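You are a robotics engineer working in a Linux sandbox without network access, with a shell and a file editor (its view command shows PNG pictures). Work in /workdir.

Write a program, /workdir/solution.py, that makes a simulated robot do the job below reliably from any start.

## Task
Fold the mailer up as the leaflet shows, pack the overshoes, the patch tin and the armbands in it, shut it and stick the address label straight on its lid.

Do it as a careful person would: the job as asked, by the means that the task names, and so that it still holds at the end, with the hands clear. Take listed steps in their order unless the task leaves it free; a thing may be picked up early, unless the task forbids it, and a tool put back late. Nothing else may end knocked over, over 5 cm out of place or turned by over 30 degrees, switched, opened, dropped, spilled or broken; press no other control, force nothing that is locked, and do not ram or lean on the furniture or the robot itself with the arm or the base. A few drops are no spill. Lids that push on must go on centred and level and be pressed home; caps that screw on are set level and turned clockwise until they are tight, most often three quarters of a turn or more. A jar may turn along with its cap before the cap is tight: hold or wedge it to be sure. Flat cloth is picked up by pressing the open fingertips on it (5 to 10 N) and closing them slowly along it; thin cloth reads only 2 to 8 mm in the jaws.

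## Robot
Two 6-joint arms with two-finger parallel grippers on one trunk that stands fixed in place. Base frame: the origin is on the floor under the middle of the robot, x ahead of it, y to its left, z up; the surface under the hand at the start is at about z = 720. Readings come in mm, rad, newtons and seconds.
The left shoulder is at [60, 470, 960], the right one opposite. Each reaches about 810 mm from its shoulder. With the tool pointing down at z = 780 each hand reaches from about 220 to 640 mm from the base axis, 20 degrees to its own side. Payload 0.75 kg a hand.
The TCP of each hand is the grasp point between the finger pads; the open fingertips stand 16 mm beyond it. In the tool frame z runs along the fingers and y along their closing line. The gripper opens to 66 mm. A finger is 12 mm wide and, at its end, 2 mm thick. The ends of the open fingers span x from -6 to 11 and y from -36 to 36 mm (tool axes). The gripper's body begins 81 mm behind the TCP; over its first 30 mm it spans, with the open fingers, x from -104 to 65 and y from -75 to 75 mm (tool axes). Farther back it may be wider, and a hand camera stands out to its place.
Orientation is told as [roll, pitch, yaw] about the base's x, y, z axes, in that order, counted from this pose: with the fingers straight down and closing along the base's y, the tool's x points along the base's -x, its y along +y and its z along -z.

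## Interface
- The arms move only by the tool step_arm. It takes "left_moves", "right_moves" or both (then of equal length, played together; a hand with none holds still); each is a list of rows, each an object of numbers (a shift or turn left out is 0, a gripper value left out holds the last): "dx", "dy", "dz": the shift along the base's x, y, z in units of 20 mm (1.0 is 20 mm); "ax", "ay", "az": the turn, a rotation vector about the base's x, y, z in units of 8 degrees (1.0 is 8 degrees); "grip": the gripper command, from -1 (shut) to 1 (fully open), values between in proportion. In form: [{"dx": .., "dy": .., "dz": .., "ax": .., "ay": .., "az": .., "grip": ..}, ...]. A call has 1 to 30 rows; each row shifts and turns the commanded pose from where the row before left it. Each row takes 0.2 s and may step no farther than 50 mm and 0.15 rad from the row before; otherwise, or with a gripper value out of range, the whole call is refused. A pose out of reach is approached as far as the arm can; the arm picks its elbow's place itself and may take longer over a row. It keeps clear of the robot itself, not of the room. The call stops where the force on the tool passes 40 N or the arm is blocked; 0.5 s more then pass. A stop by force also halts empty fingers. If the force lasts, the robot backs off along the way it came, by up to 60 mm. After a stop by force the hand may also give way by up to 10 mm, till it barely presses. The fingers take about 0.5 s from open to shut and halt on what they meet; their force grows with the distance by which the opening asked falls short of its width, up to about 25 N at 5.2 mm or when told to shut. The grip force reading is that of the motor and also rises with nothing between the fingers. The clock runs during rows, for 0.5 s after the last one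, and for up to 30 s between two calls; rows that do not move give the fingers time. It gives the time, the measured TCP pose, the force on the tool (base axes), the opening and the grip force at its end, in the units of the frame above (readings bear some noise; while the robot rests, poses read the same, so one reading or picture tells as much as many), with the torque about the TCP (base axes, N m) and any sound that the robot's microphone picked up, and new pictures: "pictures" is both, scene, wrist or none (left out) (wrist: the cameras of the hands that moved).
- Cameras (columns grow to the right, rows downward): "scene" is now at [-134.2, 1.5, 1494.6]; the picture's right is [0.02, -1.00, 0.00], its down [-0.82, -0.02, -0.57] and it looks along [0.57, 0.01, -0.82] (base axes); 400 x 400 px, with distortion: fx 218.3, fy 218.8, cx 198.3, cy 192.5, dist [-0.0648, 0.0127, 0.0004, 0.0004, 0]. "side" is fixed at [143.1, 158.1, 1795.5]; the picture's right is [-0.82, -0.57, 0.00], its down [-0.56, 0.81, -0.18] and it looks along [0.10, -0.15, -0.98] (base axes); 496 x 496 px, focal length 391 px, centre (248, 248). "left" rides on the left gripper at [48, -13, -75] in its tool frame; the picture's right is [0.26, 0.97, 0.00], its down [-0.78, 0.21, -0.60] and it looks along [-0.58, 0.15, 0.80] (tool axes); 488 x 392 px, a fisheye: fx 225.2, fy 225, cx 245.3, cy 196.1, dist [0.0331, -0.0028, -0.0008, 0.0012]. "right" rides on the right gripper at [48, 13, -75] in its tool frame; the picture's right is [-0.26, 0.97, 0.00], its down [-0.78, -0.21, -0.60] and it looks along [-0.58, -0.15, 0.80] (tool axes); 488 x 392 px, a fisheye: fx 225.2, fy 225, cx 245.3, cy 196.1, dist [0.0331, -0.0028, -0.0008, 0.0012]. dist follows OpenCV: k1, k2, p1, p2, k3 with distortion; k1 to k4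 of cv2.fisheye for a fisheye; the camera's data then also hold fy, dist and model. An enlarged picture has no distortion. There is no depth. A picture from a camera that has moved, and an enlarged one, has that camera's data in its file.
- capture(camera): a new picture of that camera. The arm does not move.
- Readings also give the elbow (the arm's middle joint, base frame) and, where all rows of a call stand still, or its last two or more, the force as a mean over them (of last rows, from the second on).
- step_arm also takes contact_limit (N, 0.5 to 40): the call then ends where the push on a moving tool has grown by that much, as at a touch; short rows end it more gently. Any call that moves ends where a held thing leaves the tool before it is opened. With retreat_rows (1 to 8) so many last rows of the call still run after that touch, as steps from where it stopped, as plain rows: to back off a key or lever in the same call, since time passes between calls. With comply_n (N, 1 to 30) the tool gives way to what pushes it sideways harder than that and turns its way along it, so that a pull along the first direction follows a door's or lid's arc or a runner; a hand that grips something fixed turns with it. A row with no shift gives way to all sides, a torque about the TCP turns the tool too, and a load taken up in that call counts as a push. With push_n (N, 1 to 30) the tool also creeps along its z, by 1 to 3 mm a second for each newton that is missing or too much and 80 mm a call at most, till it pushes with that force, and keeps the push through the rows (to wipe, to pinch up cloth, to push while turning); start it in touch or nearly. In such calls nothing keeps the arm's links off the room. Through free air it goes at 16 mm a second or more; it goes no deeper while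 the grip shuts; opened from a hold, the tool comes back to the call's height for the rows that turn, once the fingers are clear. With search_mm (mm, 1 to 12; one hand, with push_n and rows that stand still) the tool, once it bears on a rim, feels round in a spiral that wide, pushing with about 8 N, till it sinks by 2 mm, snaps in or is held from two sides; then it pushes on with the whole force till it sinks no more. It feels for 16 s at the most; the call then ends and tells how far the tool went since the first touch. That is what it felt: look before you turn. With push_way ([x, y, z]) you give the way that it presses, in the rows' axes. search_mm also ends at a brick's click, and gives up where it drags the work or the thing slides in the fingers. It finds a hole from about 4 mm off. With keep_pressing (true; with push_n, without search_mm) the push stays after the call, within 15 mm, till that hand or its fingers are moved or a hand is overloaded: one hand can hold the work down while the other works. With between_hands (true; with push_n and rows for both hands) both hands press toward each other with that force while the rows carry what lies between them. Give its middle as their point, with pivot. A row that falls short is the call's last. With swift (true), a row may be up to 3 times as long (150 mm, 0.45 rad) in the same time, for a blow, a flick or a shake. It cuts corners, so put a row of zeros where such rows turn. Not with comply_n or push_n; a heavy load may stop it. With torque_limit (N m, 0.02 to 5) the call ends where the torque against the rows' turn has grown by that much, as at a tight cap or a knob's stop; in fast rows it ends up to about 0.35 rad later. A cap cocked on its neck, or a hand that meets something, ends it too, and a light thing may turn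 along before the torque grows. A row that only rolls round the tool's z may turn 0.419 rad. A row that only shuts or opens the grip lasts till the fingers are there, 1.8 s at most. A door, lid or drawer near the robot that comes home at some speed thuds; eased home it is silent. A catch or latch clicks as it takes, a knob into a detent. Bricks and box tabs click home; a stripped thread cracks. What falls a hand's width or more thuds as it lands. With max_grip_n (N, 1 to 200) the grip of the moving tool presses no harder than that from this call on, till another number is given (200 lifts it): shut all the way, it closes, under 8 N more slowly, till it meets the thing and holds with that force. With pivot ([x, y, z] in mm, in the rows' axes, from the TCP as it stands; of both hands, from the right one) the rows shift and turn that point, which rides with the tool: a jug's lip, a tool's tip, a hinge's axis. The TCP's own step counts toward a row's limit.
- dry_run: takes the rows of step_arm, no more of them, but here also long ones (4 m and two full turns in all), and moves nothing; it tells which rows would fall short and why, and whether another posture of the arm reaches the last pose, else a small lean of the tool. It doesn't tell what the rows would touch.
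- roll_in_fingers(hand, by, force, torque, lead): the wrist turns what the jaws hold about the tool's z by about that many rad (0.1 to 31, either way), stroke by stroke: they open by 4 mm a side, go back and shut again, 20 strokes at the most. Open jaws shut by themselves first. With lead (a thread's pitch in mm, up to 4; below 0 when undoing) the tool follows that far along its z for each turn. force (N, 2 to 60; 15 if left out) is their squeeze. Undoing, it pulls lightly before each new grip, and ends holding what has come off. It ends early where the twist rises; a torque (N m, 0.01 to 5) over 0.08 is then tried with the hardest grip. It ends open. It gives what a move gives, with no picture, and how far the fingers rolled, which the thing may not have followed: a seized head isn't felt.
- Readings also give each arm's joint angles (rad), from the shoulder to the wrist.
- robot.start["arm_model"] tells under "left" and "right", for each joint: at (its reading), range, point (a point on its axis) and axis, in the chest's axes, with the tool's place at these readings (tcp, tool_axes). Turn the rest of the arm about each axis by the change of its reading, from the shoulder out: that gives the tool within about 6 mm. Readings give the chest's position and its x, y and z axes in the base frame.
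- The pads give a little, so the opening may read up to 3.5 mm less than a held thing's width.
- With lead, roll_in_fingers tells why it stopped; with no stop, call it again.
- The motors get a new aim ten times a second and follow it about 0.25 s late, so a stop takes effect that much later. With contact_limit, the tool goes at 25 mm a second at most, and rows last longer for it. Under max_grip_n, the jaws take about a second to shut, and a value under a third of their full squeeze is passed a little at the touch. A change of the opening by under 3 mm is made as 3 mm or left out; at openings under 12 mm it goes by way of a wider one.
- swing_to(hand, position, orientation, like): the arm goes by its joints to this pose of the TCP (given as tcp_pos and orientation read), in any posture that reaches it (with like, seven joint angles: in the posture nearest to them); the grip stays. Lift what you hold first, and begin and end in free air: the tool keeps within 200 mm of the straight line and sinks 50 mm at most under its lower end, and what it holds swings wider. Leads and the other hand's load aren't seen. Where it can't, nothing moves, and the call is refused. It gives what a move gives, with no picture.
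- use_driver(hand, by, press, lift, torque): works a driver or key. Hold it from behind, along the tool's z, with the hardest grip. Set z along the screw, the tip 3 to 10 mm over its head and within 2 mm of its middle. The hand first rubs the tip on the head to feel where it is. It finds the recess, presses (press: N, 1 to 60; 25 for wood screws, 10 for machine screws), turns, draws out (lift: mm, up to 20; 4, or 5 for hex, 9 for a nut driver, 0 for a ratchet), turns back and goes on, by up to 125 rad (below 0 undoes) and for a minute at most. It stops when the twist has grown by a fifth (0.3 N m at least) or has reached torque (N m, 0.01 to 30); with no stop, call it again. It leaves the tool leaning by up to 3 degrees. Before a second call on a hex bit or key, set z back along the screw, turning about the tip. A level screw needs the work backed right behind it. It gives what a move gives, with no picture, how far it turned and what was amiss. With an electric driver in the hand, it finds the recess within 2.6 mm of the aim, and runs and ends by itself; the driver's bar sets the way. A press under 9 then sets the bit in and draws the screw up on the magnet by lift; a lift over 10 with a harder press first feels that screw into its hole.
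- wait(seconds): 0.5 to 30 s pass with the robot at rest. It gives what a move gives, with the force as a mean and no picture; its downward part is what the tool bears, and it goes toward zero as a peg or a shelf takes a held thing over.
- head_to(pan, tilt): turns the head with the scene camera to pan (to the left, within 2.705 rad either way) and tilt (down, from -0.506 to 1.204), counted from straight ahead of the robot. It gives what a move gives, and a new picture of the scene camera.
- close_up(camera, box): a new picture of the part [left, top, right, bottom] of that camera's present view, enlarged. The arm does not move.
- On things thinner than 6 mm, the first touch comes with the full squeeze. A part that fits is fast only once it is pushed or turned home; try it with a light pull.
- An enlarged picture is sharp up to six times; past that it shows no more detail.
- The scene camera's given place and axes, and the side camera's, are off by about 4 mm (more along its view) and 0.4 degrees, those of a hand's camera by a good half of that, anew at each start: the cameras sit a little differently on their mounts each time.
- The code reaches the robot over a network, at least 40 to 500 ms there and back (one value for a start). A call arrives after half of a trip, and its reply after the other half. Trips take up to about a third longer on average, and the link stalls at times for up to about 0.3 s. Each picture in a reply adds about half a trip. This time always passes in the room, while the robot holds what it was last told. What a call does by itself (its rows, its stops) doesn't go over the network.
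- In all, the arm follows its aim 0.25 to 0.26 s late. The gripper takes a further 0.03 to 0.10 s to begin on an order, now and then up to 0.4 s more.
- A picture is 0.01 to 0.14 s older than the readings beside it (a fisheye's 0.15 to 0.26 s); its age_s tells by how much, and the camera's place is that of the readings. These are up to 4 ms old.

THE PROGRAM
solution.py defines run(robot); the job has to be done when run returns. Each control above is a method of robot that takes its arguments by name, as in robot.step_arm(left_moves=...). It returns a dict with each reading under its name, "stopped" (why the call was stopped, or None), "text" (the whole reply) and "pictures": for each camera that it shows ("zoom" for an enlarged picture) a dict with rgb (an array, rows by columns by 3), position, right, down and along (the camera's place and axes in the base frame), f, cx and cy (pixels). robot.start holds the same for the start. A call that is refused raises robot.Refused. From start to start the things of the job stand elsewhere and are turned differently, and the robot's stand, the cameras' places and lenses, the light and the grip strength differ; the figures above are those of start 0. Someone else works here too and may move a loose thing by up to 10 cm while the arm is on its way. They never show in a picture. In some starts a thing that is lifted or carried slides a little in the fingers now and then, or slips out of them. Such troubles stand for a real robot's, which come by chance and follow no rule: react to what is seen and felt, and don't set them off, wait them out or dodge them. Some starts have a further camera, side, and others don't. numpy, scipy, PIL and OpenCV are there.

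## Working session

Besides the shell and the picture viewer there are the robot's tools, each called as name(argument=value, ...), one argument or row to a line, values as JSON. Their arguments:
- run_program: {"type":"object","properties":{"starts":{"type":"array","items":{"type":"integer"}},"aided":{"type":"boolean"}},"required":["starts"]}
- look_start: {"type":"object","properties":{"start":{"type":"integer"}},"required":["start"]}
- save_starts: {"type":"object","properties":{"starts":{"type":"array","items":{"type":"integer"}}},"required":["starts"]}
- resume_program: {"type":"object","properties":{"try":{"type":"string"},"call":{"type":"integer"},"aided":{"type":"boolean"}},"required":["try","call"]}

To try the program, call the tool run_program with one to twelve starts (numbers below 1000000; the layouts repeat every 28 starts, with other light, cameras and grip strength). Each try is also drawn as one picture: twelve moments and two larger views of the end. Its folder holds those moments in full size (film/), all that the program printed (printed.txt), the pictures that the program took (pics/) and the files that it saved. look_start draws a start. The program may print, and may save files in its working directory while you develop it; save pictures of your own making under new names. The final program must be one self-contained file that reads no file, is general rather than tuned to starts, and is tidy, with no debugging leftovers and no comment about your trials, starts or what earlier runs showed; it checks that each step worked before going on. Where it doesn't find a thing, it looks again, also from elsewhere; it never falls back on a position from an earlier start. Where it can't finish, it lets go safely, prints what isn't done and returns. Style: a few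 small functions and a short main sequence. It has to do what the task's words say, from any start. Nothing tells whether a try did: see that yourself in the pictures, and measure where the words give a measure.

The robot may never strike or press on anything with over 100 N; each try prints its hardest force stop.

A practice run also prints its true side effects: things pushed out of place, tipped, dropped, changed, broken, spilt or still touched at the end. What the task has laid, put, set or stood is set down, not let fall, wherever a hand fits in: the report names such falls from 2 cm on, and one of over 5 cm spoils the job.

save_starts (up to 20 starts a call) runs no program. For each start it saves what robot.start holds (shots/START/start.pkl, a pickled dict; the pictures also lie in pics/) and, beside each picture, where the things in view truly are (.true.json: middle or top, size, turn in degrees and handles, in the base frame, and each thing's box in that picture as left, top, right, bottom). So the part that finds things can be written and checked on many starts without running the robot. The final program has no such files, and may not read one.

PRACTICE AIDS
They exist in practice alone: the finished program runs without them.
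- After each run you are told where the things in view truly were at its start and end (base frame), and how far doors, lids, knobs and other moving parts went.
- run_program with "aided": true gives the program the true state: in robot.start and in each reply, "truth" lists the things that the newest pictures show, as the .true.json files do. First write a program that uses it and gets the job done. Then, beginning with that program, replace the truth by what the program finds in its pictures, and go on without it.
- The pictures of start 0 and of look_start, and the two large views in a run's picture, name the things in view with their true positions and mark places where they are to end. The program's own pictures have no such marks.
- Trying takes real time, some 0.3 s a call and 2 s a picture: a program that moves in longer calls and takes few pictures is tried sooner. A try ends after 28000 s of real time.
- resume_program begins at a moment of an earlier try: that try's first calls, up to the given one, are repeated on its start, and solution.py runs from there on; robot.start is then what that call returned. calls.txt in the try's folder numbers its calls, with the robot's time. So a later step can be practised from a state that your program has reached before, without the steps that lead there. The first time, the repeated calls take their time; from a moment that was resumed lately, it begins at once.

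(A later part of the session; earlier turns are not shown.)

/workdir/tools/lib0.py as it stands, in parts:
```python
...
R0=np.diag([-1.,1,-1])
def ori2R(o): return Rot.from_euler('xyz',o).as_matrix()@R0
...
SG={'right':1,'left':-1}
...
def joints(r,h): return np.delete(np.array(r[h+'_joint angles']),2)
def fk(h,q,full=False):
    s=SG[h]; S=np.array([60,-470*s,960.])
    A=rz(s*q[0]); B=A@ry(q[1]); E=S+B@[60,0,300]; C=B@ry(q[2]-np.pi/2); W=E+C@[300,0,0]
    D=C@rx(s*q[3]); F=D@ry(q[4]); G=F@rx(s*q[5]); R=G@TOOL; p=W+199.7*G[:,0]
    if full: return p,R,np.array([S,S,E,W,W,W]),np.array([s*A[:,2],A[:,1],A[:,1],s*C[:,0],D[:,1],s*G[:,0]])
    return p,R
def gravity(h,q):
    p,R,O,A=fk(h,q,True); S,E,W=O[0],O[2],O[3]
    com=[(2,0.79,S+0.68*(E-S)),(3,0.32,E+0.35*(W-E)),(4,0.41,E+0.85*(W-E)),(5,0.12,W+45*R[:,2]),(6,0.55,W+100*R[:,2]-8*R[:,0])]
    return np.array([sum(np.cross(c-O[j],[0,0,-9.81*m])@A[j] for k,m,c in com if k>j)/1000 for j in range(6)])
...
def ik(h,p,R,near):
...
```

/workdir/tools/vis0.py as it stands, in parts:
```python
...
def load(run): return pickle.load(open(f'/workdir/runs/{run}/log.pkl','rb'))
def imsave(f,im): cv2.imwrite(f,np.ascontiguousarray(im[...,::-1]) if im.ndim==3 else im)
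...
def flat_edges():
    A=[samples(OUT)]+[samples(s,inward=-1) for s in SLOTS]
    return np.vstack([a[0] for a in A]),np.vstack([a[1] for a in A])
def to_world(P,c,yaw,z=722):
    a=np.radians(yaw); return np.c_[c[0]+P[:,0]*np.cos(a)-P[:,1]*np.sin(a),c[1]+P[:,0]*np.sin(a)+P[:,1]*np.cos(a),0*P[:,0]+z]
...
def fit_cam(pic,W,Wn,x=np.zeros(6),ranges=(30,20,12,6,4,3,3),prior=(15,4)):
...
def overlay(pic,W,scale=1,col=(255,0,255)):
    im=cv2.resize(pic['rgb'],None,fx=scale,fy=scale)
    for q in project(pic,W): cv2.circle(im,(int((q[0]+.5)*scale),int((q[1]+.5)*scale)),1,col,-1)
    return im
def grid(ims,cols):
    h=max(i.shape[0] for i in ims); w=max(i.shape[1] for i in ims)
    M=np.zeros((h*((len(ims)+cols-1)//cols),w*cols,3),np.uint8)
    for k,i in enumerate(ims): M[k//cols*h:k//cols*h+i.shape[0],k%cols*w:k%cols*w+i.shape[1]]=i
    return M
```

```bash
cd /workdir; cat >> tools/vis0.py <<'E'
def plot(series,w=480,h=240,title='',x=None):
    im=np.full((h,w,3),255,np.uint8); S=[np.asarray(s,float) for s in series]
    lo=min(np.nanmin(s) for s in S); hi=max(np.nanmax(s) for s in S)+1e-9
    Y=lambda v:(h-10-(v-lo)/(hi-lo)*(h-25))
    if lo<0<hi: cv2.line(im,(0,int(Y(0))),(w,int(Y(0))),(200,200,200))
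    for s,c in zip(S,[(200,0,0),(0,150,0),(0,0,220),(200,120,0),(150,0,150),(0,150,150),(0,0,0)]):
        xs=np.arange(len(s)) if x is None else np.asarray(x,float)
        pts=np.c_[40+(xs-xs.min())/(np.ptp(xs)+1e-9)*(w-50),Y(s)].astype(np.int32)
        cv2.polylines(im,[pts],False,c,1,cv2.LINE_AA)
    for t,p in((f'{hi:.2f}',(0,20)),(f'{lo:.2f}',(0,h-8)),(title,(60,12))): cv2.putText(im,t,p,0,0.4,(0,0,0))
    return im
E
cat > /tmp/t.py <<'E'
import sys; sys.path.insert(0,'tools')
from vis0 import *
from lib0 import *
np.set_printoptions(precision=2)
ims=[]
for run,s0 in(('006_start5',5),('006_start9',9)):
  L=load(run); st=pickle.load(open(f'shots/{s0}/start.pkl','rb'))
  cmd={h:[np.array(st[h+'_tcp_pos']),ori2R(st[h+'_orientation'])] for h in SG}
  D={h:[] for h in SG}
  for i,(n,kw,r,t) in enumerate(L):
    for h in SG:
        for m in kw.get(h+'_moves',[]):
            cmd[h][0]=cmd[h][0]+20*np.array([m['dx'],m['dy'],m['dz']]); cmd[h][1]=Rot.from_rotvec(np.radians(8*np.array([m['ax'],m['ay'],m['az']]))).as_matrix()@cmd[h][1]
        q=joints(r,h); q=ik(h,r[h+'_tcp_pos'],ori2R(r[h+'_orientation']),q); qc=ik(h,*cmd[h],q)
        D[h].append(np.degrees(np.r_[qc,q]))
  for h in SG:
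    d=np.array(D[h])
    for j in (0,1,2,3,4): ims.append(plot([d[:,j]-d[0,j],d[:,6+j]-d[0,j],d[:,j]-d[:,6+j]],380,230,f'{run} {h} j{j+1}'))
imsave('/tmp/a.png',grid(ims,5))
E
python3 /tmp/t.py
```

```text
(no output)
```

View /tmp/a.png

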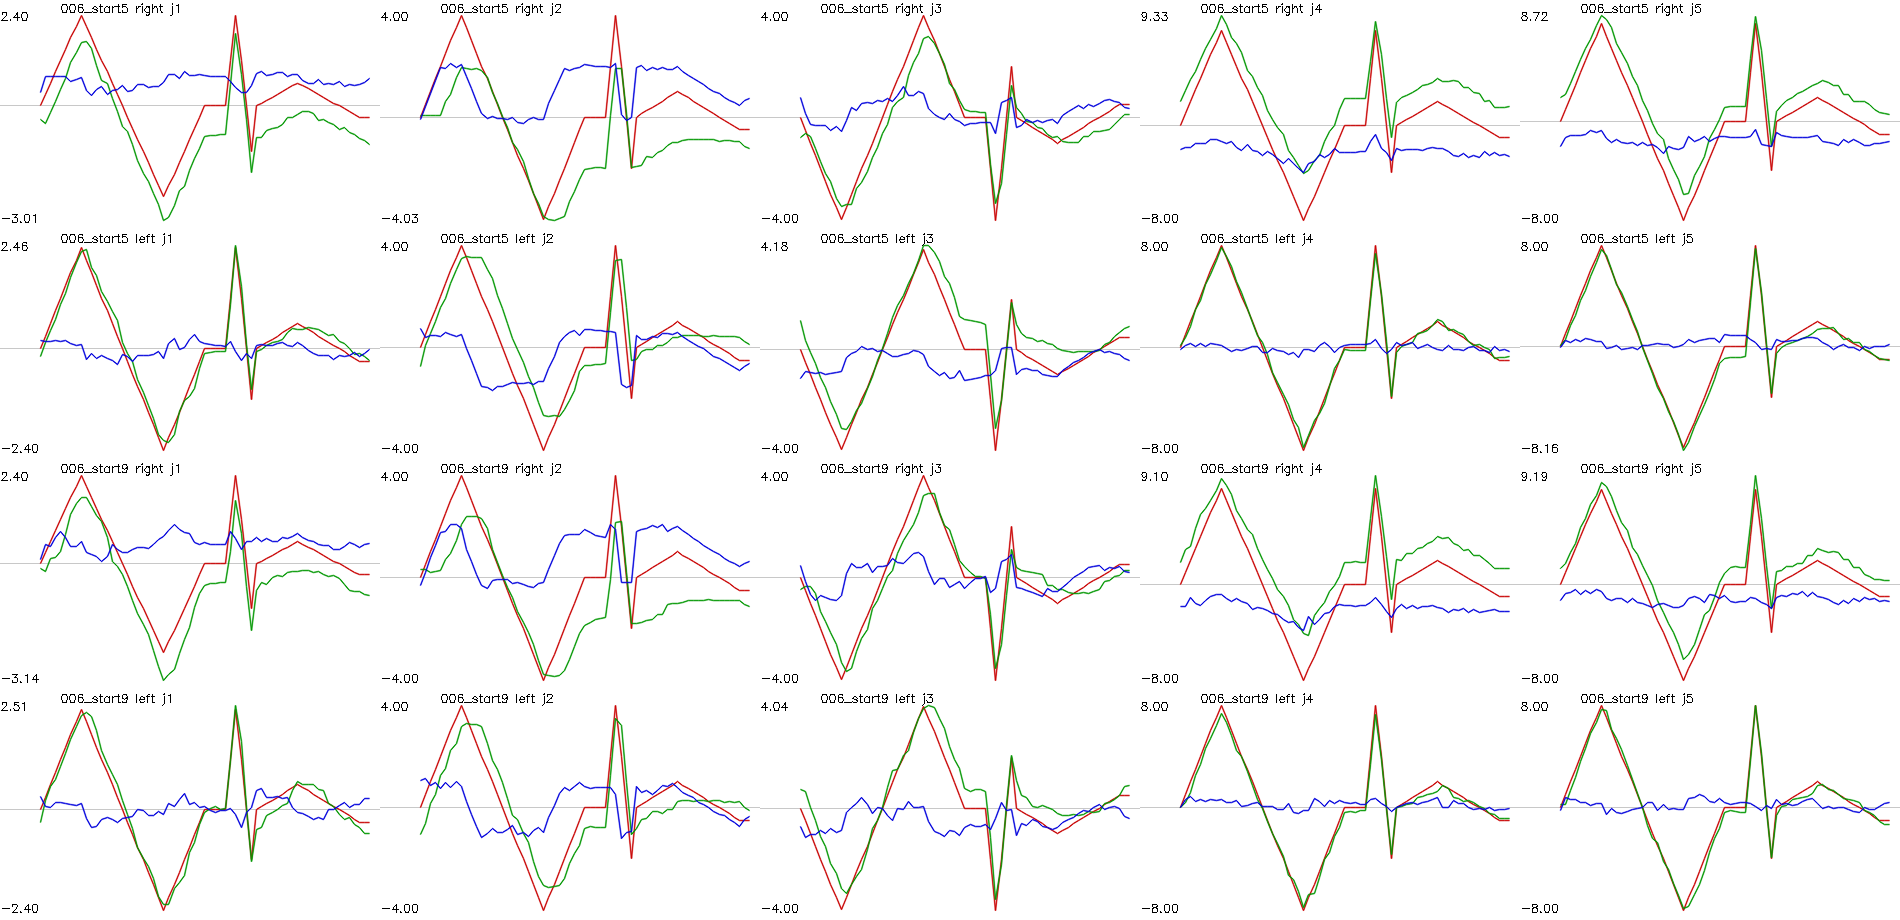

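```bash
cd /workdir; mkdir -p src; cat > src/a_kin.py <<'E'
import cv2
import numpy as np
from scipy.ndimage import map_coordinates
from scipy.optimize import least_squares
from scipy.spatial.transform import Rotation

# ---------------------------------------------------------------- kinematics

SIDE = {"right": 1, "left": -1}
DOWN = np.diag([-1.0, 1.0, -1.0])                       # tool axes with the fingers straight down
FLANGE = np.array([[0, 0, 1], [0, 1, 0], [-1, 0, 0.0]])  # tool axes in the last link's axes
TIP = np.array([3.0, 0.0, 16.0])                        # middle of the fingers' ends, from the TCP
HAND = 199.7                                            # wrist to TCP
LIMITS = np.array([[-3.05, 3.05], [-1.81, 1.22], [0.04, 3.10], [-3.05, 3.05], [-1.83, 2.19], [-3.05, 3.05]])
FRICTION = np.radians([0.12, 1.03, 0.52, 0.2, 0.2, 0.2])  # how far each joint trails its command
TABLE = 720.0


class Trouble(Exception):
    """A step could not be done."""


def vec(*a):
    return np.array(a, float)


def unit(v):
    return v / (np.linalg.norm(v, axis=-1, keepdims=True) + 1e-12)


def rot_x(a):
    c, s = np.cos(a), np.sin(a)
    return np.array([[1, 0, 0], [0, c, -s], [0, s, c]])


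def rot_y(a):
    c, s = np.cos(a), np.sin(a)
    return np.array([[c, 0, s], [0, 1, 0], [-s, 0, c]])


def rot_z(a):
    c, s = np.cos(a), np.sin(a)
    return np.array([[c, -s, 0], [s, c, 0], [0, 0, 1]])


def turn(w):
    return cv2.Rodrigues(np.asarray(w, float))[0]


def turn_of(R):
    return Rotation.from_matrix(R).as_rotvec()


def tool(toward=0.0, lean=0.0, yaw=None):
    """Tool axes: fingers down, turned by yaw, then leant so that they point toward an azimuth (degrees)."""
    a = np.radians(toward)
    return turn(np.radians(lean) * vec(np.sin(a), -np.cos(a), 0)) @ rot_z(a if yaw is None else np.radians(yaw)) @ DOWN


def chain(hand, q):
    """TCP, tool axes, and the points and axes of the joints."""
    s = SIDE[hand]
    shoulder = vec(60, -470 * s, 960)
    waist = rot_z(s * q[0])
    elbow = shoulder + waist @ rot_y(q[1]) @ vec(60, 0, 300)
    fore = waist @ rot_y(q[1] + q[2] - np.pi / 2)
    wrist = elbow + 300 * fore[:, 0]
    rolled = fore @ rot_x(s * q[3])
    last = rolled @ rot_y(q[4]) @ rot_x(s * q[5])
    points = np.array([shoulder, shoulder, elbow, wrist, wrist, wrist])
    axes = np.array([s * waist[:, 2], waist[:, 1], waist[:, 1], s * fore[:, 0], rolled[:, 1], s * last[:, 0]])
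    return wrist + HAND * last[:, 0], last @ FLANGE, points, axes


def joints_for(hand, tcp, R, near):
    """Joint angles for a TCP pose, with the wrist as in 'near'; None if the arm is too short."""
    s = SIDE[hand]
    last = R @ FLANGE.T
    w = tcp - HAND * last[:, 0] - vec(60, -470 * s, 960)
    a, r, upper, bend = np.arctan2(w[1], w[0]), np.hypot(w[0], w[1]), np.hypot(60, 300), np.arctan2(60, 300)
    d = np.hypot(r, w[2])
    if d > upper + 299:
        return None
    q2 = np.pi / 2 - np.arctan2(w[2], r) - np.arccos((upper**2 + d * d - 300**2) / (2 * upper * d)) - bend
    q3 = np.pi - np.arccos((upper**2 + 300**2 - d * d) / (2 * upper * 300)) + bend
    M = (rot_z(a) @ rot_y(q2 + q3 - np.pi / 2)).T @ last
    both = [vec(s * a, q2, q3, s * np.arctan2(g * M[1, 0], -g * M[2, 0]), g * np.arccos(np.clip(M[0, 0], -1, 1)),
                s * np.arctan2(g * M[0, 1], g * M[0, 2])) for g in (1, -1)]
    return min(both, key=lambda q: np.abs(q - near)[3:].sum())


def weight_torques(hand, q):
    """Rough torque (N m) of the arm's own weight about each joint."""
    _, R, points, axes = chain(hand, q)
    shoulder, elbow, wrist = points[0], points[2], points[3]
    lumps = [(2, 0.8, shoulder + 0.68 * (elbow - shoulder)), (3, 0.73, elbow + 0.63 * (wrist - elbow)),
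             (6, 0.67, wrist + 90 * R[:, 2] - 7 * R[:, 0])]
    out = np.zeros(6)
    for last, mass, at in lumps:
        d = at - points[:last]
        out[:last] += 0.00981 * mass * (d[:, 0] * axes[:last, 1] - d[:, 1] * axes[:last, 0])
    return out


E
cat > src/b_ctl.py <<'E'
# ---------------------------------------------------------------- moving the arms

class Arm:
    """One arm: where its fingertips truly are, and what to command so that they get to a goal."""

    def __init__(self, hand, reply):
        self.hand = hand
        self.errors = np.zeros(18)      # joint offsets, sag and play, found by calibrate()
        self.mount = np.zeros(6)        # how the hand's camera sits off its given place
        self.opening = 66.0
        self.q = np.delete(reply[hand + "_joint angles"], 2)
        self.command = (np.array(reply[hand + "_tcp_pos"]), DOWN)
        self.drift = np.zeros(6)        # what the joints' commands are off by, learned in free motion
        self.read(reply)
        self.aim = self.q
        self.goal = self.pose()

    def read(self, reply):
        tcp = np.array(reply[self.hand + "_tcp_pos"])
        R = Rotation.from_euler("xyz", reply[self.hand + "_orientation"]).as_matrix() @ DOWN
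        told = np.delete(reply[self.hand + "_joint angles"], 2)
        fine = joints_for(self.hand, tcp, R, told)
        self.q = told if fine is None or np.abs(fine - told).max() > 0.02 else fine
        self.gap = reply[self.hand + "_opening"]
        self.force = np.array(reply[self.hand + "_force"])

    def bend(self, q, errors=None):
        """True joint angles less their readings."""
        e = self.errors if errors is None else errors
        load = weight_torques(self.hand, q)
        return np.radians(e[:6] + e[6:12] * load + e[12:] * np.tanh(load / 0.04))

    def pose(self, q=None):
        """True place of the fingertips and true tool axes."""
        q = self.q if q is None else q
        tcp, R = chain(self.hand, q + self.bend(q))[:2]
        return tcp + R @ TIP, R

    def solve(self, p, R, near):
        """Joint readings at which the fingertips truly have this pose; None if out of reach."""
        q = joints_for(self.hand, p - R @ TIP, R, near + self.bend(near))
        if q is None:
            return None
        q = q - self.bend(q - self.bend(q))
        return q if np.all((q > LIMITS[:, 0] + 0.02) & (q < LIMITS[:, 1] - 0.02)) else None

    def slack(self):
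        """By how much each joint's command leads the joint."""
        told = joints_for(self.hand, *self.command, self.q)
        return np.zeros(6) if told is None else told - self.q - self.drift

    def commands(self, path):
        """Command poses for a path of joint angles: each joint is led by its friction."""
        lead, before, out = np.clip(self.slack(), -FRICTION, FRICTION), self.q, []
        for q in path:
            lead = np.clip(lead + 12 * (q - before), -FRICTION, FRICTION)
            out.append(chain(self.hand, q + lead + self.drift)[:2])
            before = q
        self.lead, self.aim = lead, path[-1]
        return out

    def learn(self):
        """After a free motion: put what is left of the error down to the commands."""
        slack = self.slack()
        sliding = np.abs(self.lead) > 0.99 * FRICTION
        extra = np.where(sliding, slack - self.lead, slack - np.clip(slack, -FRICTION, FRICTION))
        self.drift += 0.6 * np.clip(extra, -0.03, 0.03)


def between(a, b, t):
    return a[0] + t * (b[0] - a[0]), turn(t * turn_of(b[1] @ a[1].T)) @ a[1]


def apart(a, b):
    return np.linalg.norm(b[0] - a[0]), np.linalg.norm(turn_of(b[1] @ a[1].T))


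class Rig:
    """The robot, moved by true fingertip poses."""

    def __init__(self, robot):
        self.robot = robot
        self.arms = {hand: Arm(hand, robot.start) for hand in SIDE}
        self.sounds = []

    def call(self, name, **args):
        reply = getattr(self.robot, name)(**args)
        if "left_tcp_pos" in reply:
            for arm in self.arms.values():
                arm.read(reply)
        return reply

    def play(self, paths, **args):
        """Send joint paths of equal length, one row for each point."""
        poses = {hand: self.arms[hand].commands(path) for hand, path in paths.items()}
        rows = {hand: [] for hand in paths}
        at = {hand: self.arms[hand].command for hand in paths}
        for k in range(len(next(iter(poses.values())))):
            gaps = [apart(at[hand], poses[hand][k]) for hand in paths]
            parts = int(max(max(d / 48, a / 0.145) for d, a in gaps)) + 1
            for hand in paths:
                shift, spin = poses[hand][k][0] - at[hand][0], turn_of(poses[hand][k][1] @ at[hand][1].T)
                values = np.r_[shift / 20 / parts, np.degrees(spin) / 8 / parts, self.arms[hand].opening / 33 - 1]
                rows[hand] += [dict(zip(("dx", "dy", "dz", "ax", "ay", "az", "grip"), values.tolist()))] * parts
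                at[hand] = poses[hand][k]
        for k in range(0, len(next(iter(rows.values()))), 30):
            reply = self.call("step_arm", **{hand + "_moves": r[k:k + 30] for hand, r in rows.items()}, **args)
            if reply["stopped"] or "out of reach" in reply["text"]:
                for hand in paths:
                    arm = self.arms[hand]
                    arm.command, arm.goal, arm.drift = chain(hand, arm.q)[:2], arm.pose(), np.zeros(6)
                raise Trouble("the arm was stopped: " + str(reply["stopped"] or "out of reach"))
        for hand in paths:
            self.arms[hand].command = at[hand]
        return reply

    def move(self, step=20.0, free=True, **ways):
        """Move hands along straight lines through fingertip poses; each hand gets equally many."""
        ways = {hand: [self.arms[hand].goal] + (w if isinstance(w, list) else [w]) for hand, w in ways.items()}
        paths = {hand: [] for hand in ways}
        for k in range(1, len(next(iter(ways.values())))):
            gaps = [apart(w[k - 1], w[k]) for w in ways.values()]
            n = int(max(max(d / step, a / min(0.13, step / 100)) for d, a in gaps)) + 1
            for hand, w in ways.items():
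                for t in np.arange(1, n + 1) / n:
                    pose = between(w[k - 1], w[k], t)
                    q = self.arms[hand].solve(*pose, paths[hand][-1] if paths[hand] else self.arms[hand].q)
                    if q is None:
                        raise Trouble(f"the {hand} hand cannot reach {pose[0].round()}")
                    paths[hand].append(q)
        reply = self.play(paths)
        for hand, w in ways.items():
            self.arms[hand].goal = w[-1]
            if free is True or (free and hand in free):
                self.arms[hand].learn()
        return reply

    def swing(self, **goals):
        """Move hands through free air by their joints, with the wrist in its usual posture."""
        ends = {}
        for hand, goal in goals.items():
            ends[hand] = self.arms[hand].solve(*goal, vec(0, 0, 0, 0, 9, 0))
            if ends[hand] is None:
                raise Trouble(f"the {hand} hand cannot reach {goal[0].round()}")
        n = int(max(np.max(np.abs(q - self.arms[hand].q) / [0.07, 0.07, 0.08, 0.13, 0.13, 0.13])
                    for hand, q in ends.items())) + 1
        self.play({hand: list(np.linspace(self.arms[hand].q, q, n + 1)[1:]) for hand, q in ends.items()})
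        for hand, goal in goals.items():
            self.arms[hand].goal = goal
            self.arms[hand].learn()

    def miss(self, hand):
        return self.arms[hand].pose()[0] - self.arms[hand].goal[0]

    def settle(self, *hands, within=1.0, tries=4):
        """Correct free hands until they are at their goals."""
        for _ in range(tries):
            off = [hand for hand in hands if np.linalg.norm(self.miss(hand)) > within]
            if not off:
                return
            self.move(**{hand: self.arms[hand].goal for hand in off})

    def grip(self, **openings):
        """Set the jaws' opening in mm, with the arms at rest."""
        for hand, mm in openings.items():
            self.arms[hand].opening = float(np.clip(mm, 0, 66))
        return self.call("step_arm", **{hand + "_moves": [{"grip": self.arms[hand].opening / 33 - 1}] * 2
                                        for hand in openings})


E
cat > src/dev.py <<'E'
# ---------------------------------------------------------------- development harness
import pickle, time, traceback, os, copy
np.set_printoptions(precision=1, suppress=True, linewidth=200)
LOG = []; NOTE = []
def note(*a):
    NOTE.append(f"[{BASE + len(LOG)}] " + " ".join(str(x) for x in a))
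BASE = 0
class Recorder:
    def __init__(s, robot):
        s._r = robot; s.start = robot.start; s.Refused = robot.Refused
    def __getattr__(s, name):
        def f(**kw):
            t = time.time(); r = getattr(s._r, name)(**kw)
            LOG.append((name, kw, r, time.time() - t))
            extra = [l for l in r['text'].split('\n') if not l.startswith(('left_', 'right_', 'time', 'chest', 'head', 'left joints', 'right joints', 'taken', 'truth')) and 'of its own' not in l]
            if extra or r['stopped']: note('  TEXT', extra, r['stopped'])
            return r
        return f
def dev_save():
    pickle.dump(LOG, open('log.pkl', 'wb')); open('notes.txt', 'w').write('\n'.join(NOTE) + '\n')
E
cat > src/exp.py <<'E'
def run(robot):
    robot=Recorder(robot); rig=Rig(robot)
    try:
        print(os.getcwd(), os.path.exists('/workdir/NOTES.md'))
        T={t['name']:t for t in robot.start['truth']}
        c=np.array(T['mailer']['centre'])
        H={'left':(vec(300,480,1000),tool()),'right':(vec(300,-480,1000),tool())}
        rig.swing(**H)
        rg=np.random.default_rng(1)
        for h,s in SIDE.items():
            k=0
            while k<30:
                p=c+vec(rg.uniform(0,120),-s*rg.uniform(30,200),rg.uniform(120,170))
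                R=tool(s*rg.uniform(-20,130),rg.uniform(0,55),s*rg.uniform(-60,150))
                q=rig.arms[h].solve(p,R,vec(0,0,0,0,9,0))
                if q is None or q[4]<0.3 or abs(q[3])>2.2: continue
                k+=1
                rig.swing(**{h:(p,R)}); e=[rig.miss(h)]
                for _ in range(2):
                    rig.move(**{h:(p,R)}); e.append(rig.miss(h))
                note(h,*e,np.degrees(rig.arms[h].drift))
                rig.call('wait',seconds=0.5); rig.call('capture',camera=h)
            rig.swing(**{h:(c+vec(0,-s*40,140),tool(s*70,25))})
            for o in (66,44,22,0):
                rig.grip(**{h:o}); rig.call('wait',seconds=0.5); rig.call('capture',camera=h); rig.call('close_up',camera=h,box=[140,80,350,290])
            rig.grip(**{h:66})
            rig.swing(**{h:H[h]})
    except Exception: traceback.print_exc()
    finally: dev_save()
E
cat > tools/mk.sh <<'E'
cd /workdir; cat src/[a-z]_*.py src/dev.py src/exp.py > solution.py; python3 -c "import ast;ast.parse(open('solution.py').read())"
E
sh tools/mk.sh
```

```text
(no output)
```

run_program(
  starts=[9,14],
  aided=true,
)

```text
start 9: the program ran to its end; ended at 438 s after 342 calls; force stops 0; side effects: none; picture: runs/007_start9/film.png
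truly, at the start (base frame, mm): mailer middle [333.0, 29.0, 721.0], turned -91.0 degrees; overshoes middle [394.0, 490.0, 737.0], turned 93.0 degrees; mailer inside top [337.0, 29.0, 723.0], turned -91.0 degrees; patch tin middle [415.0, 392.0, 737.0], turned 9.0 degrees; armbands middle [418.0, 314.0, 737.0], turned 14.0 degrees; address label middle [368.0, -263.0, 795.0], turned -118.0 degrees; mailer front wall middle [247.0, 30.0, 721.0], turned to 0.0 degrees (shut 90.0, open 0.0); mailer right front ear middle [247.0, -83.0, 721.0], turned to -0.0 degrees (shut 90.0, open 0.0); small order board middle [408.0, 406.0, 724.0], turned 9.0 degrees; mailer right outer wall middle [331.0, -96.0, 721.0], turned to -0.0 degrees (shut 90.0, open 0.0); mailer back wall middle [418.0, 29.0, 721.0], turned to -0.0 degrees (shut 90.0, open 0.0); mailer left front ear middle [250.0, 144.0, 721.0], turned to -0.0 degrees (shut 90.0, open 0.0); mailer left outer wall middle [334.0, 154.0, 721.0], turned to -0.0 degrees (shut 90.0, open 0.0); mailer right wall top middle [331.0, -130.0, 721.0], turned to 0.0 degrees (shut 90.0, open 0.0); mailer right back ear middle [416.0, -85.0, 721.0], turned to 0.0 degrees (shut 90.0, open 0.0); mailer left wall top middle [334.0, 189.0, 721.0], turned to 0.0 degrees (shut 90.0, open 0.0)
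truly, at the end (base frame, mm): mailer middle [333.0, 29.0, 721.0], turned -91.0 degrees; overshoes middle [394.0, 490.0, 737.0], turned 93.0 degrees; mailer inside top [337.0, 29.0, 723.0], turned -91.0 degrees; patch tin middle [415.0, 392.0, 737.0], turned 9.0 degrees; armbands middle [418.0, 314.0, 737.0], turned 14.0 degrees; address label middle [368.0, -263.0, 795.0], turned -118.0 degrees; small order board middle [408.0, 406.0, 724.0], turned 9.0 degrees; label feeder middle [406.0, -283.0, 757.0], turned -118.0 degrees; mailer left inner wall middle [335.0, 224.0, 721.0], turned to 0.0 degrees (shut 90.0, open 0.0); mailer left wall top middle [334.0, 189.0, 721.0], turned to 0.0 degrees (shut 90.0, open 0.0); mailer right inner wall middle [331.0, -165.0, 721.0], turned to 0.0 degrees (shut 90.0, open 0.0); mailer left outer wall middle [334.0, 154.0, 721.0], turned to -0.0 degrees (shut 90.0, open 0.0)
truly, parts that move: mailer front wall turns from 90 (shut) to 0 (open) degrees: 0 at the start, 0 to 0 on the way, 0 at the end; mailer right front ear turns from 90 (shut) to 0 (open) degrees: -0 at the start, -0 to -0 on the way, -0 at the end; mailer right outer wall turns from 90 (shut) to 0 (open) degrees: -0 at the start, -0 to -0 on the way, -0 at the end; mailer back wall turns from 90 (shut) to 0 (open) degrees: -0 at the start, -0 to -0 on the way, -0 at the end; mailer left front ear turns from 90 (shut) to 0 (open) degrees: -0 at the start, -0 to -0 on the way, -0 at the end; mailer left outer wall turns from 90 (shut) to 0 (open) degrees: -0 at the start, -0 to -0 on the way, -0 at the end; mailer right wall top turns from 90 (shut) to 0 (open) degrees: 0 at the start, 0 to 0 on the way, 0 at the end; mailer right back ear turns from 90 (shut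) to 0 (open) degrees: 0 at the start, 0 to 0 on the way, 0 at the end
/workdir/runs/007_start9 True

start 14: the program ran to its end; ended at 408 s after 342 calls; force stops 0; side effects: none; picture: runs/007_start14/film.png
truly, at the start (base frame, mm): mailer middle [302.0, 36.0, 721.0], turned -95.0 degrees; overshoes middle [413.0, 337.0, 737.0], turned -113.0 degrees; mailer inside top [306.0, 36.0, 723.0], turned -95.0 degrees; patch tin middle [437.0, 434.0, 737.0], turned 163.0 degrees; armbands middle [469.0, 506.0, 737.0], turned 168.0 degrees; address label middle [339.0, -334.0, 795.0], turned -117.0 degrees; mailer left inner wall middle [317.0, 230.0, 721.0], turned to 0.0 degrees (shut 90.0, open 0.0); mailer left wall top middle [315.0, 196.0, 721.0], turned to 0.0 degrees (shut 90.0, open 0.0); small order board middle [437.0, 418.0, 724.0], turned 163.0 degrees; mailer right back ear middle [376.0, -84.0, 721.0], turned to 0.0 degrees (shut 90.0, open 0.0); mailer left outer wall middle [312.0, 161.0, 721.0], turned to -0.0 degrees (shut 90.0, open 0.0); mailer back wall middle [387.0, 29.0, 721.0], turned to -0.0 degrees (shut 90.0, open 0.0); mailer right outer wall middle [292.0, -88.0, 721.0], turned to -0.0 degrees (shut 90.0, open 0.0); mailer left back ear middle [395.0, 143.0, 721.0], turned to 0.0 degrees (shut 90.0, open 0.0); mailer right wall top middle [289.0, -123.0, 721.0], turned to 0.0 degrees (shut 90.0, open 0.0); mailer right lid wing middle [462.0, -82.0, 721.0], turned to 0.0 degrees (shut 90.0, open 0.0)
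truly, at the end (base frame, mm): mailer middle [302.0, 36.0, 721.0], turned -95.0 degrees; overshoes middle [413.0, 337.0, 737.0], turned -113.0 degrees; mailer inside top [306.0, 36.0, 723.0], turned -95.0 degrees; patch tin middle [437.0, 434.0, 737.0], turned 163.0 degrees; armbands middle [469.0, 506.0, 737.0], turned 168.0 degrees; address label middle [339.0, -334.0, 795.0], turned -117.0 degrees; label feeder middle [378.0, -353.0, 757.0], turned -117.0 degrees; small order board middle [437.0, 418.0, 724.0], turned 163.0 degrees; mailer left inner wall middle [317.0, 230.0, 721.0], turned to 0.0 degrees (shut 90.0, open 0.0); mailer left wall top middle [315.0, 196.0, 721.0], turned to 0.0 degrees (shut 90.0, open 0.0); mailer left outer wall middle [312.0, 161.0, 721.0], turned to -0.0 degrees (shut 90.0, open 0.0); mailer right inner wall middle [286.0, -157.0, 721.0], turned to 0.0 degrees (shut 90.0, open 0.0)
truly, parts that move: mailer left inner wall turns from 90 (shut) to 0 (open) degrees: 0 at the start, 0 to 0 on the way, 0 at the end; mailer left wall top turns from 90 (shut) to 0 (open) degrees: 0 at the start, 0 to 0 on the way, 0 at the end; mailer right back ear turns from 90 (shut) to 0 (open) degrees: 0 at the start, 0 to 0 on the way, 0 at the end; mailer left outer wall turns from 90 (shut) to 0 (open) degrees: -0 at the start, -0 to -0 on the way, -0 at the end; mailer back wall turns from 90 (shut) to 0 (open) degrees: -0 at the start, -0 to -0 on the way, -0 at the end; mailer right outer wall turns from 90 (shut) to 0 (open) degrees: -0 at the start, -0 to -0 on the way, -0 at the end; mailer left back ear turns from 90 (shut) to 0 (open) degrees: 0 at the start, 0 to 0 on the way, 0 at the end; mailer right wall top turns from 90 (shut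) to 0 (open) degrees: 0 at the start, 0 to 0 on the way, 0 at the end
/workdir/runs/007_start14 True
```

```bash
cd /workdir; df -h /workdir | tail -1; du -sh runs; sed -n '1,8p;31,36p' runs/007_start9/notes.txt; cat > /tmp/t.py <<'E'
import sys; sys.path.insert(0,'tools')
from vis0 import *
from lib0 import *
out={}
for run,c,yaw in(('007_start9',(333,29),-91),('007_start14',(302,36),-95)):
  L=load(run); print(sum(l[3] for l in L))
  P,N=flat_edges(); W=to_world(P,c,yaw); Wn=to_world(P+N,c,yaw)
  D={'left':[],'right':[]}
  for i,(n,kw,r,t) in enumerate(L):
    if n=='wait': last=r
    if n=='capture':
        h=kw['camera']; pic=r['pictures'][h]
        x,k,e=fit_cam(pic,W,Wn)
        if k<120 or e>0.25: print('bad',i,k,e); continue
        R=Rot.from_rotvec(np.radians(x[3:])).as_matrix()
        Rt=ori2R(last[h+'_orientation']); p=np.array(last[h+'_tcp_pos'])
        q=ik(h,p,Rt,joints(last,h))
        D[h].append((q,pic['position']+x[:3]+R@(p-pic['position']),R@Rt,joints(last,h)))
  out[run]=D
pickle.dump(out,open('/tmp/cal.pkl','wb'))
E
python3 /tmp/t.py; cat > /tmp/t2.py <<'E'
import sys; sys.path.insert(0,'tools')
from vis0 import *
from lib0 import *
np.set_printoptions(precision=2)
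for run,D in pickle.load(open('/tmp/cal.pkl','rb')).items():
 for h in D:
  print('q vs told',np.degrees(np.std([d[0]-d[3] for d in D[h]],0)))
  G=[gravity(h,d[0]) for d in D[h]]
  for mode in (0,1,2,3):
    def res(x):
        out=[]
        for (q,p,R,_),g in zip(D[h],G):
            pf,Rf=fk(h,q+np.radians(x[:6]+(mode>0)*x[12:18]*g+(mode>1)*x[18:24]*np.tanh(g/0.04)))
            pf=pf+Rf@x[6:9]; Rf=Rf@Rot.from_rotvec(np.radians(x[9:12])).as_matrix()
            if mode>2:
                B=Rot.from_rotvec(np.radians(x[27:30])).as_matrix(); pf=B@(pf-[330,0,720])+[330,0,720]+x[24:27]; Rf=B@Rf
            out.append(np.r_[pf-p,np.degrees(Rot.from_matrix(Rf@R.T).as_rotvec())*3])
        return np.r_[np.ravel(out),x[:6]/10,x[6:9]/4,x[9:12]/0.5,x[12:]/4]
    o=least_squares(res,np.zeros(30),loss='soft_l1')
    print(run,h,mode,'rms',np.sqrt((o.fun[:-30].reshape(-1,6)**2).mean(0)))
  print(o.x.reshape(5,6))
E
python3 /tmp/t2.py
```

```text
/dev/vda        252G  1.7G   80G   3% /
208M	runs
[4] right [-2.  -6.1 -3.1] [-0.3 -0.7 -0.9] [-0.2 -0.5 -0.7] [ 0.2 -0.3  0.9 -0.2 -1.8 -0.1]
[9] right [-2.5  2.  -3.9] [-0.6  1.2 -1.5] [-0.5  0.2 -2.7] [ 0.3 -0.5  0.9 -1.5 -1.2  2.1]
[14] right [-0.2 -3.5  0.7] [-0.8 -1.8  0.6] [-0.3 -0.3  0.6] [ 0.2 -0.4  0.7 -0.7 -1.8  0.5]
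[19] right [-0.3  1.4  0.3] [-0.4  1.3 -0.7] [-0.7 -0.9 -1.5] [ 0.2 -0.9  1.6 -1.7 -2.8  2.1]
[24] right [ 2.7 -1.5 -0.7] [ 0.5 -2.4 -1.6] [ 0.8 -0.5 -2.9] [ 0.  -1.3  1.6 -0.3 -2.8  0.2]
[29] right [ 4.2 -4.9 -0.1] [ 1.6 -1.6  0.2] [ 0.2 -1.1  0. ] [ 0.1 -1.   1.6  1.7 -2.7 -2.1]
[34] right [-9.6  1.7 -5.9] [-7.3  1.  -3. ] [-3.8  0.5 -1. ] [ 0.2 -0.4  1.3 -1.3 -1.6  1. ]
[39] right [-1.2 -5.3 -7.6] [-0.2 -1.7 -3.3] [-0.5 -0.5 -0.8] [ 0.3 -0.9  1.1 -0.7 -2.4  0.8]
[173] left [ 1.   5.1 -2.5] [ 0.6  1.  -0.2] [ 0.2 -0.   0.3] [ 0.2 -0.2  0.5  0.1 -0.9  0.1]
[178] left [-2.5  1.4 -2.2] [ 0.2 -0.2  0.4] [ 1.1  0.  -0.3] [ 0.1 -0.3  0.2  0.4 -0.7 -0.4]
[183] left [-0.   0.4 -5.1] [-0.2 -0.3 -2.8] [ 0.5  0.  -0.7] [ 0.4 -1.2  0.7 -0.4 -1.1  0.8]
[188] left [-2.3  2.7  2.4] [0.1 1.  0. ] [0.2 0.9 0.2] [ 0.2 -0.4  0.   0.7 -0.9 -0.3]
[193] left [-1.1  0.3  0.8] [-0.6  0.4 -0. ] [ 0.6 -0.8 -0.9] [ 0.6 -0.5  0.1 -1.2 -1.2  1.8]
[199] left [-1.7  0.1 -7.9] [-1.2  1.1 -3.3] [-0.5  0.9 -1.1] [-0.1 -0.7  0.3  0.9 -0.3 -1.1]
189.02517223358154
bad 10 95 0.061801164269424703
179.1903440952301
q vs told [0.04 0.05 0.06 0.1  0.07 0.09]
007_start9 left 0 rms [0.56 2.02 1.   0.58 0.49 0.49]
007_start9 left 1 rms [0.65 1.71 0.57 0.79 0.53 0.29]
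007_start9 left 2 rms [0.63 1.51 0.55 0.88 0.5  0.43]
007_start9 left 3 rms [0.4  0.3  0.26 0.29 0.37 0.14]
[[ 0.22 -0.14  0.47 -2.81  1.39  1.34]
 [-2.59  2.1   0.99 -0.05 -0.04 -0.  ]
 [-0.    0.04 -0.05 -0.1   0.01  0.02]
 [-0.   -0.02  0.08  0.02  0.01  0.01]
 [ 2.19 -5.52 -1.99  0.33 -0.41 -1.11]]
q vs told [0.04 0.04 0.06 0.11 0.05 0.11]
007_start9 right 0 rms [1.28 0.6  0.68 1.34 1.36 0.71]
007_start9 right 1 rms [1.28 0.62 0.68 1.38 1.3  0.71]
007_start9 right 2 rms [1.29 0.6  0.67 1.37 1.3  0.7 ]
007_start9 right 3 rms [0.3  0.31 0.27 0.26 0.3  0.16]
[[ 2.35  0.13  0.02 -6.28 -1.13  0.28]
 [ 4.71  1.64 -2.02 -0.04 -0.26  0.  ]
 [ 0.    0.04  0.05  0.21 -0.16 -0.07]
 [ 0.    0.02  0.   -0.02 -0.   -0.01]
 [ 1.46  3.19 -1.97 -0.38 -0.51 -0.59]]
q vs told [0.04 0.04 0.06 0.12 0.07 0.1 ]
007_start14 left 0 rms [0.53 1.69 0.96 0.55 0.36 0.33]
007_start14 left 1 rms [0.65 1.46 0.66 0.61 0.48 0.19]
007_start14 left 2 rms [0.64 1.32 0.66 0.69 0.46 0.27]
007_start14 left 3 rms [0.31 0.33 0.52 0.37 0.34 0.14]
[[ 0.87  0.07 -0.38 -4.43  1.26  0.93]
 [ 0.56  1.51 -0.21 -0.07  0.06 -0.  ]
 [-0.    0.02  0.2  -0.01 -0.03  0.01]
 [ 0.    0.01 -0.06  0.02  0.01 -0.1 ]
 [ 2.31 -6.78 -2.23  0.18 -0.23 -0.75]]
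q vs told [0.05 0.05 0.07 0.11 0.08 0.13]
007_start14 right 0 rms [0.54 0.55 0.48 0.72 0.83 0.47]
007_start14 right 1 rms [0.55 0.45 0.4  0.81 0.73 0.42]
007_start14 right 2 rms [0.59 0.45 0.42 0.78 0.68 0.43]
007_start14 right 3 rms [0.27 0.29 0.35 0.25 0.19 0.15]
[[-0.19 -0.32  0.64  1.14 -1.61 -2.93]
 [ 0.87  0.96 -0.36 -0.35 -0.19 -0.01]
 [ 0.    0.03 -0.05  0.02 -0.11 -0.07]
 [ 0.   -0.05  0.1  -0.   -0.   -0.07]
 [-0.24 -0.32  0.02 -0.01 -0.27 -0.47]]
```

```bash
cd /workdir; cat > /tmp/t.py <<'E'
import sys; sys.path.insert(0,'tools')
from vis0 import *
from lib0 import *
np.set_printoptions(precision=2)
for run,s0 in(('007_start9',9),('007_start14',14)):
  L=load(run); st=pickle.load(open(f'shots/{s0}/start.pkl','rb'))
  cmd={h:[np.array(st[h+'_tcp_pos']),R0] for h in SG}
  D={h:[] for h in SG}; prev={h:joints(st,h) for h in SG}
  print([ (st[h+'_orientation']) for h in SG])
  for i,(n,kw,r,t) in enumerate(L):
    if n!='step_arm': continue
    for h in SG:
        for m in kw.get(h+'_moves',[]):
            if 'dx' not in m: continue
            cmd[h][0]=cmd[h][0]+20*np.array([m['dx'],m['dy'],m['dz']]); cmd[h][1]=Rot.from_rotvec(np.radians(8*np.array([m['ax'],m['ay'],m['az']]))).as_matrix()@cmd[h][1]
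        q=joints(r,h)
        if len(kw.get(h+'_moves',[]))>3: D[h].append((cmd[h][0].copy(),cmd[h][1].copy(),q,q-prev[h],gravity(h,q)))
        prev[h]=q
  for h in SG:
    def res(x):
        o=[]
        for p,R,q,dq,g in D[h]:
            qc=ik(h,p+x[:3],Rot.from_rotvec(np.radians(x[3:6])).as_matrix()@R,q)
            e=(np.degrees(qc-q)-x[6:12]*np.sign(dq)-x[12:18]*g-x[18:24])*(np.abs(dq)>0.03)
            o.append(e)
        return np.r_[np.ravel(o),x*0.02]
    o=least_squares(res,np.zeros(24),loss='soft_l1',f_scale=0.3)
    print(run,h,'\n',o.x.reshape(4,6),'rms',np.sqrt((o.fun[:-24].reshape(-1,6)**2).mean(0)))
E
python3 /tmp/t.py
```

```text
[[-0.014, 0.009, 0.0], [0.004, 0.009, -0.002]]
007_start9 right 
 [[ 1.14  1.74  8.92  0.05  0.32  0.07]
 [ 0.13  1.27  0.76  0.37  0.27  0.34]
 [-0.   -0.3   1.65 -0.84  0.37 -4.05]
 [ 0.05  1.07 -5.39 -0.12 -0.39  0.21]] rms [0.14 0.31 0.52 0.5  0.56 0.45]
007_start9 left 
 [[ -2.66   1.15   3.62   0.31   0.89   0.31]
 [  0.26   0.97   0.39   0.34   0.37  -0.06]
 [ -0.    -0.19  -0.68   1.26   1.89 -11.19]
 [  0.02   0.11   2.29   0.52   0.22   0.39]] rms [0.23 0.25 0.38 0.51 0.36 0.41]
[[-0.012, 0.009, 0.002], [0.005, 0.009, -0.002]]
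007_start14 right 
 [[-1.35 -1.28  6.55 -0.1   0.55  0.06]
 [ 0.23  1.16  0.66  0.38  0.29  0.35]
 [ 0.   -0.25  0.75 -0.97 -0.7  -9.85]
 [-0.01  0.7  -2.16  0.03 -0.21  0.21]] rms [0.14 0.28 0.49 0.46 0.56 0.51]
007_start14 left 
 [[ -3.05   0.63   3.51   0.3    0.31  -0.4 ]
 [  0.24   1.06   0.46   0.39   0.2    0.01]
 [ -0.    -0.15  -0.04   0.62  -0.9  -14.84]
 [  0.17  -0.42   0.32  -0.15   0.28   0.12]] rms [0.2  0.17 0.26 0.49 0.38 0.52]
```

```bash
cd /workdir; cat > /tmp/t.py <<'E'
import sys; sys.path.insert(0,'tools')
from vis0 import *
from lib0 import *
L=load('007_start14'); ims=[]
for i,(n,kw,r,t) in enumerate(L):
    if n=='wait': last=r
    if n=='close_up':
        h=kw['camera']; pic=r['pictures']['zoom']
        Rt=ori2R(last[h+'_orientation']); p=np.array(last[h+'_tcp_pos']); o=last[h+'_opening']/2
        print(i,h,o,pic['f'],pic['cx'],pic['cy'],pic['rgb'].shape,Rt.T@pic['along'],Rt.T@pic['right'],Rt.T@(pic['position']-p))
        pic=dict(pic); pic['rgb']=np.clip((pic['rgb']/255.)**0.6*255,0,255).astype(np.uint8)
        W=np.array([[x,s*o,16] for s in(1,-1) for x in(-3,3,9)])@Rt.T+p
        ims.append(overlay(pic,W))
imsave('/tmp/a.png',grid(ims,4))
E
python3 /tmp/t.py
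```

```text
155 right 33.0 445.2 244.7 273.3 (488, 488, 3) [-0.6 -0.2  0.8] [-0.3  1.  -0. ] [ 48.4  13.2 -75.2]
159 right 22.0 445.2 244.7 273.3 (488, 488, 3) [-0.6 -0.2  0.8] [-0.3  1.  -0. ] [ 48.4  13.1 -75.4]
163 right 11.0 445.2 244.7 273.3 (488, 488, 3) [-0.6 -0.2  0.8] [-0.3  1.  -0. ] [ 48.5  13.1 -75.2]
167 right 0.0 445.2 244.7 273.3 (488, 488, 3) [-0.6 -0.2  0.8] [-0.3  1.  -0. ] [ 48.2  13.2 -75.2]
327 left 33.0 445.2 244.7 273.3 (488, 488, 3) [-0.6  0.2  0.8] [0.3 1.  0. ] [ 48.2 -12.6 -74.9]
331 left 22.0 445.2 244.7 273.3 (488, 488, 3) [-0.6  0.2  0.8] [0.3 1.  0. ] [ 48.  -12.8 -74.9]
335 left 11.0 445.2 244.7 273.3 (488, 488, 3) [-0.6  0.2  0.8] [0.3 1.  0. ] [ 48.1 -12.7 -75. ]
339 left 0.0 445.2 244.7 273.3 (488, 488, 3) [-0.6  0.2  0.8] [0.3 1.  0. ] [ 47.9 -12.5 -75.2]
```

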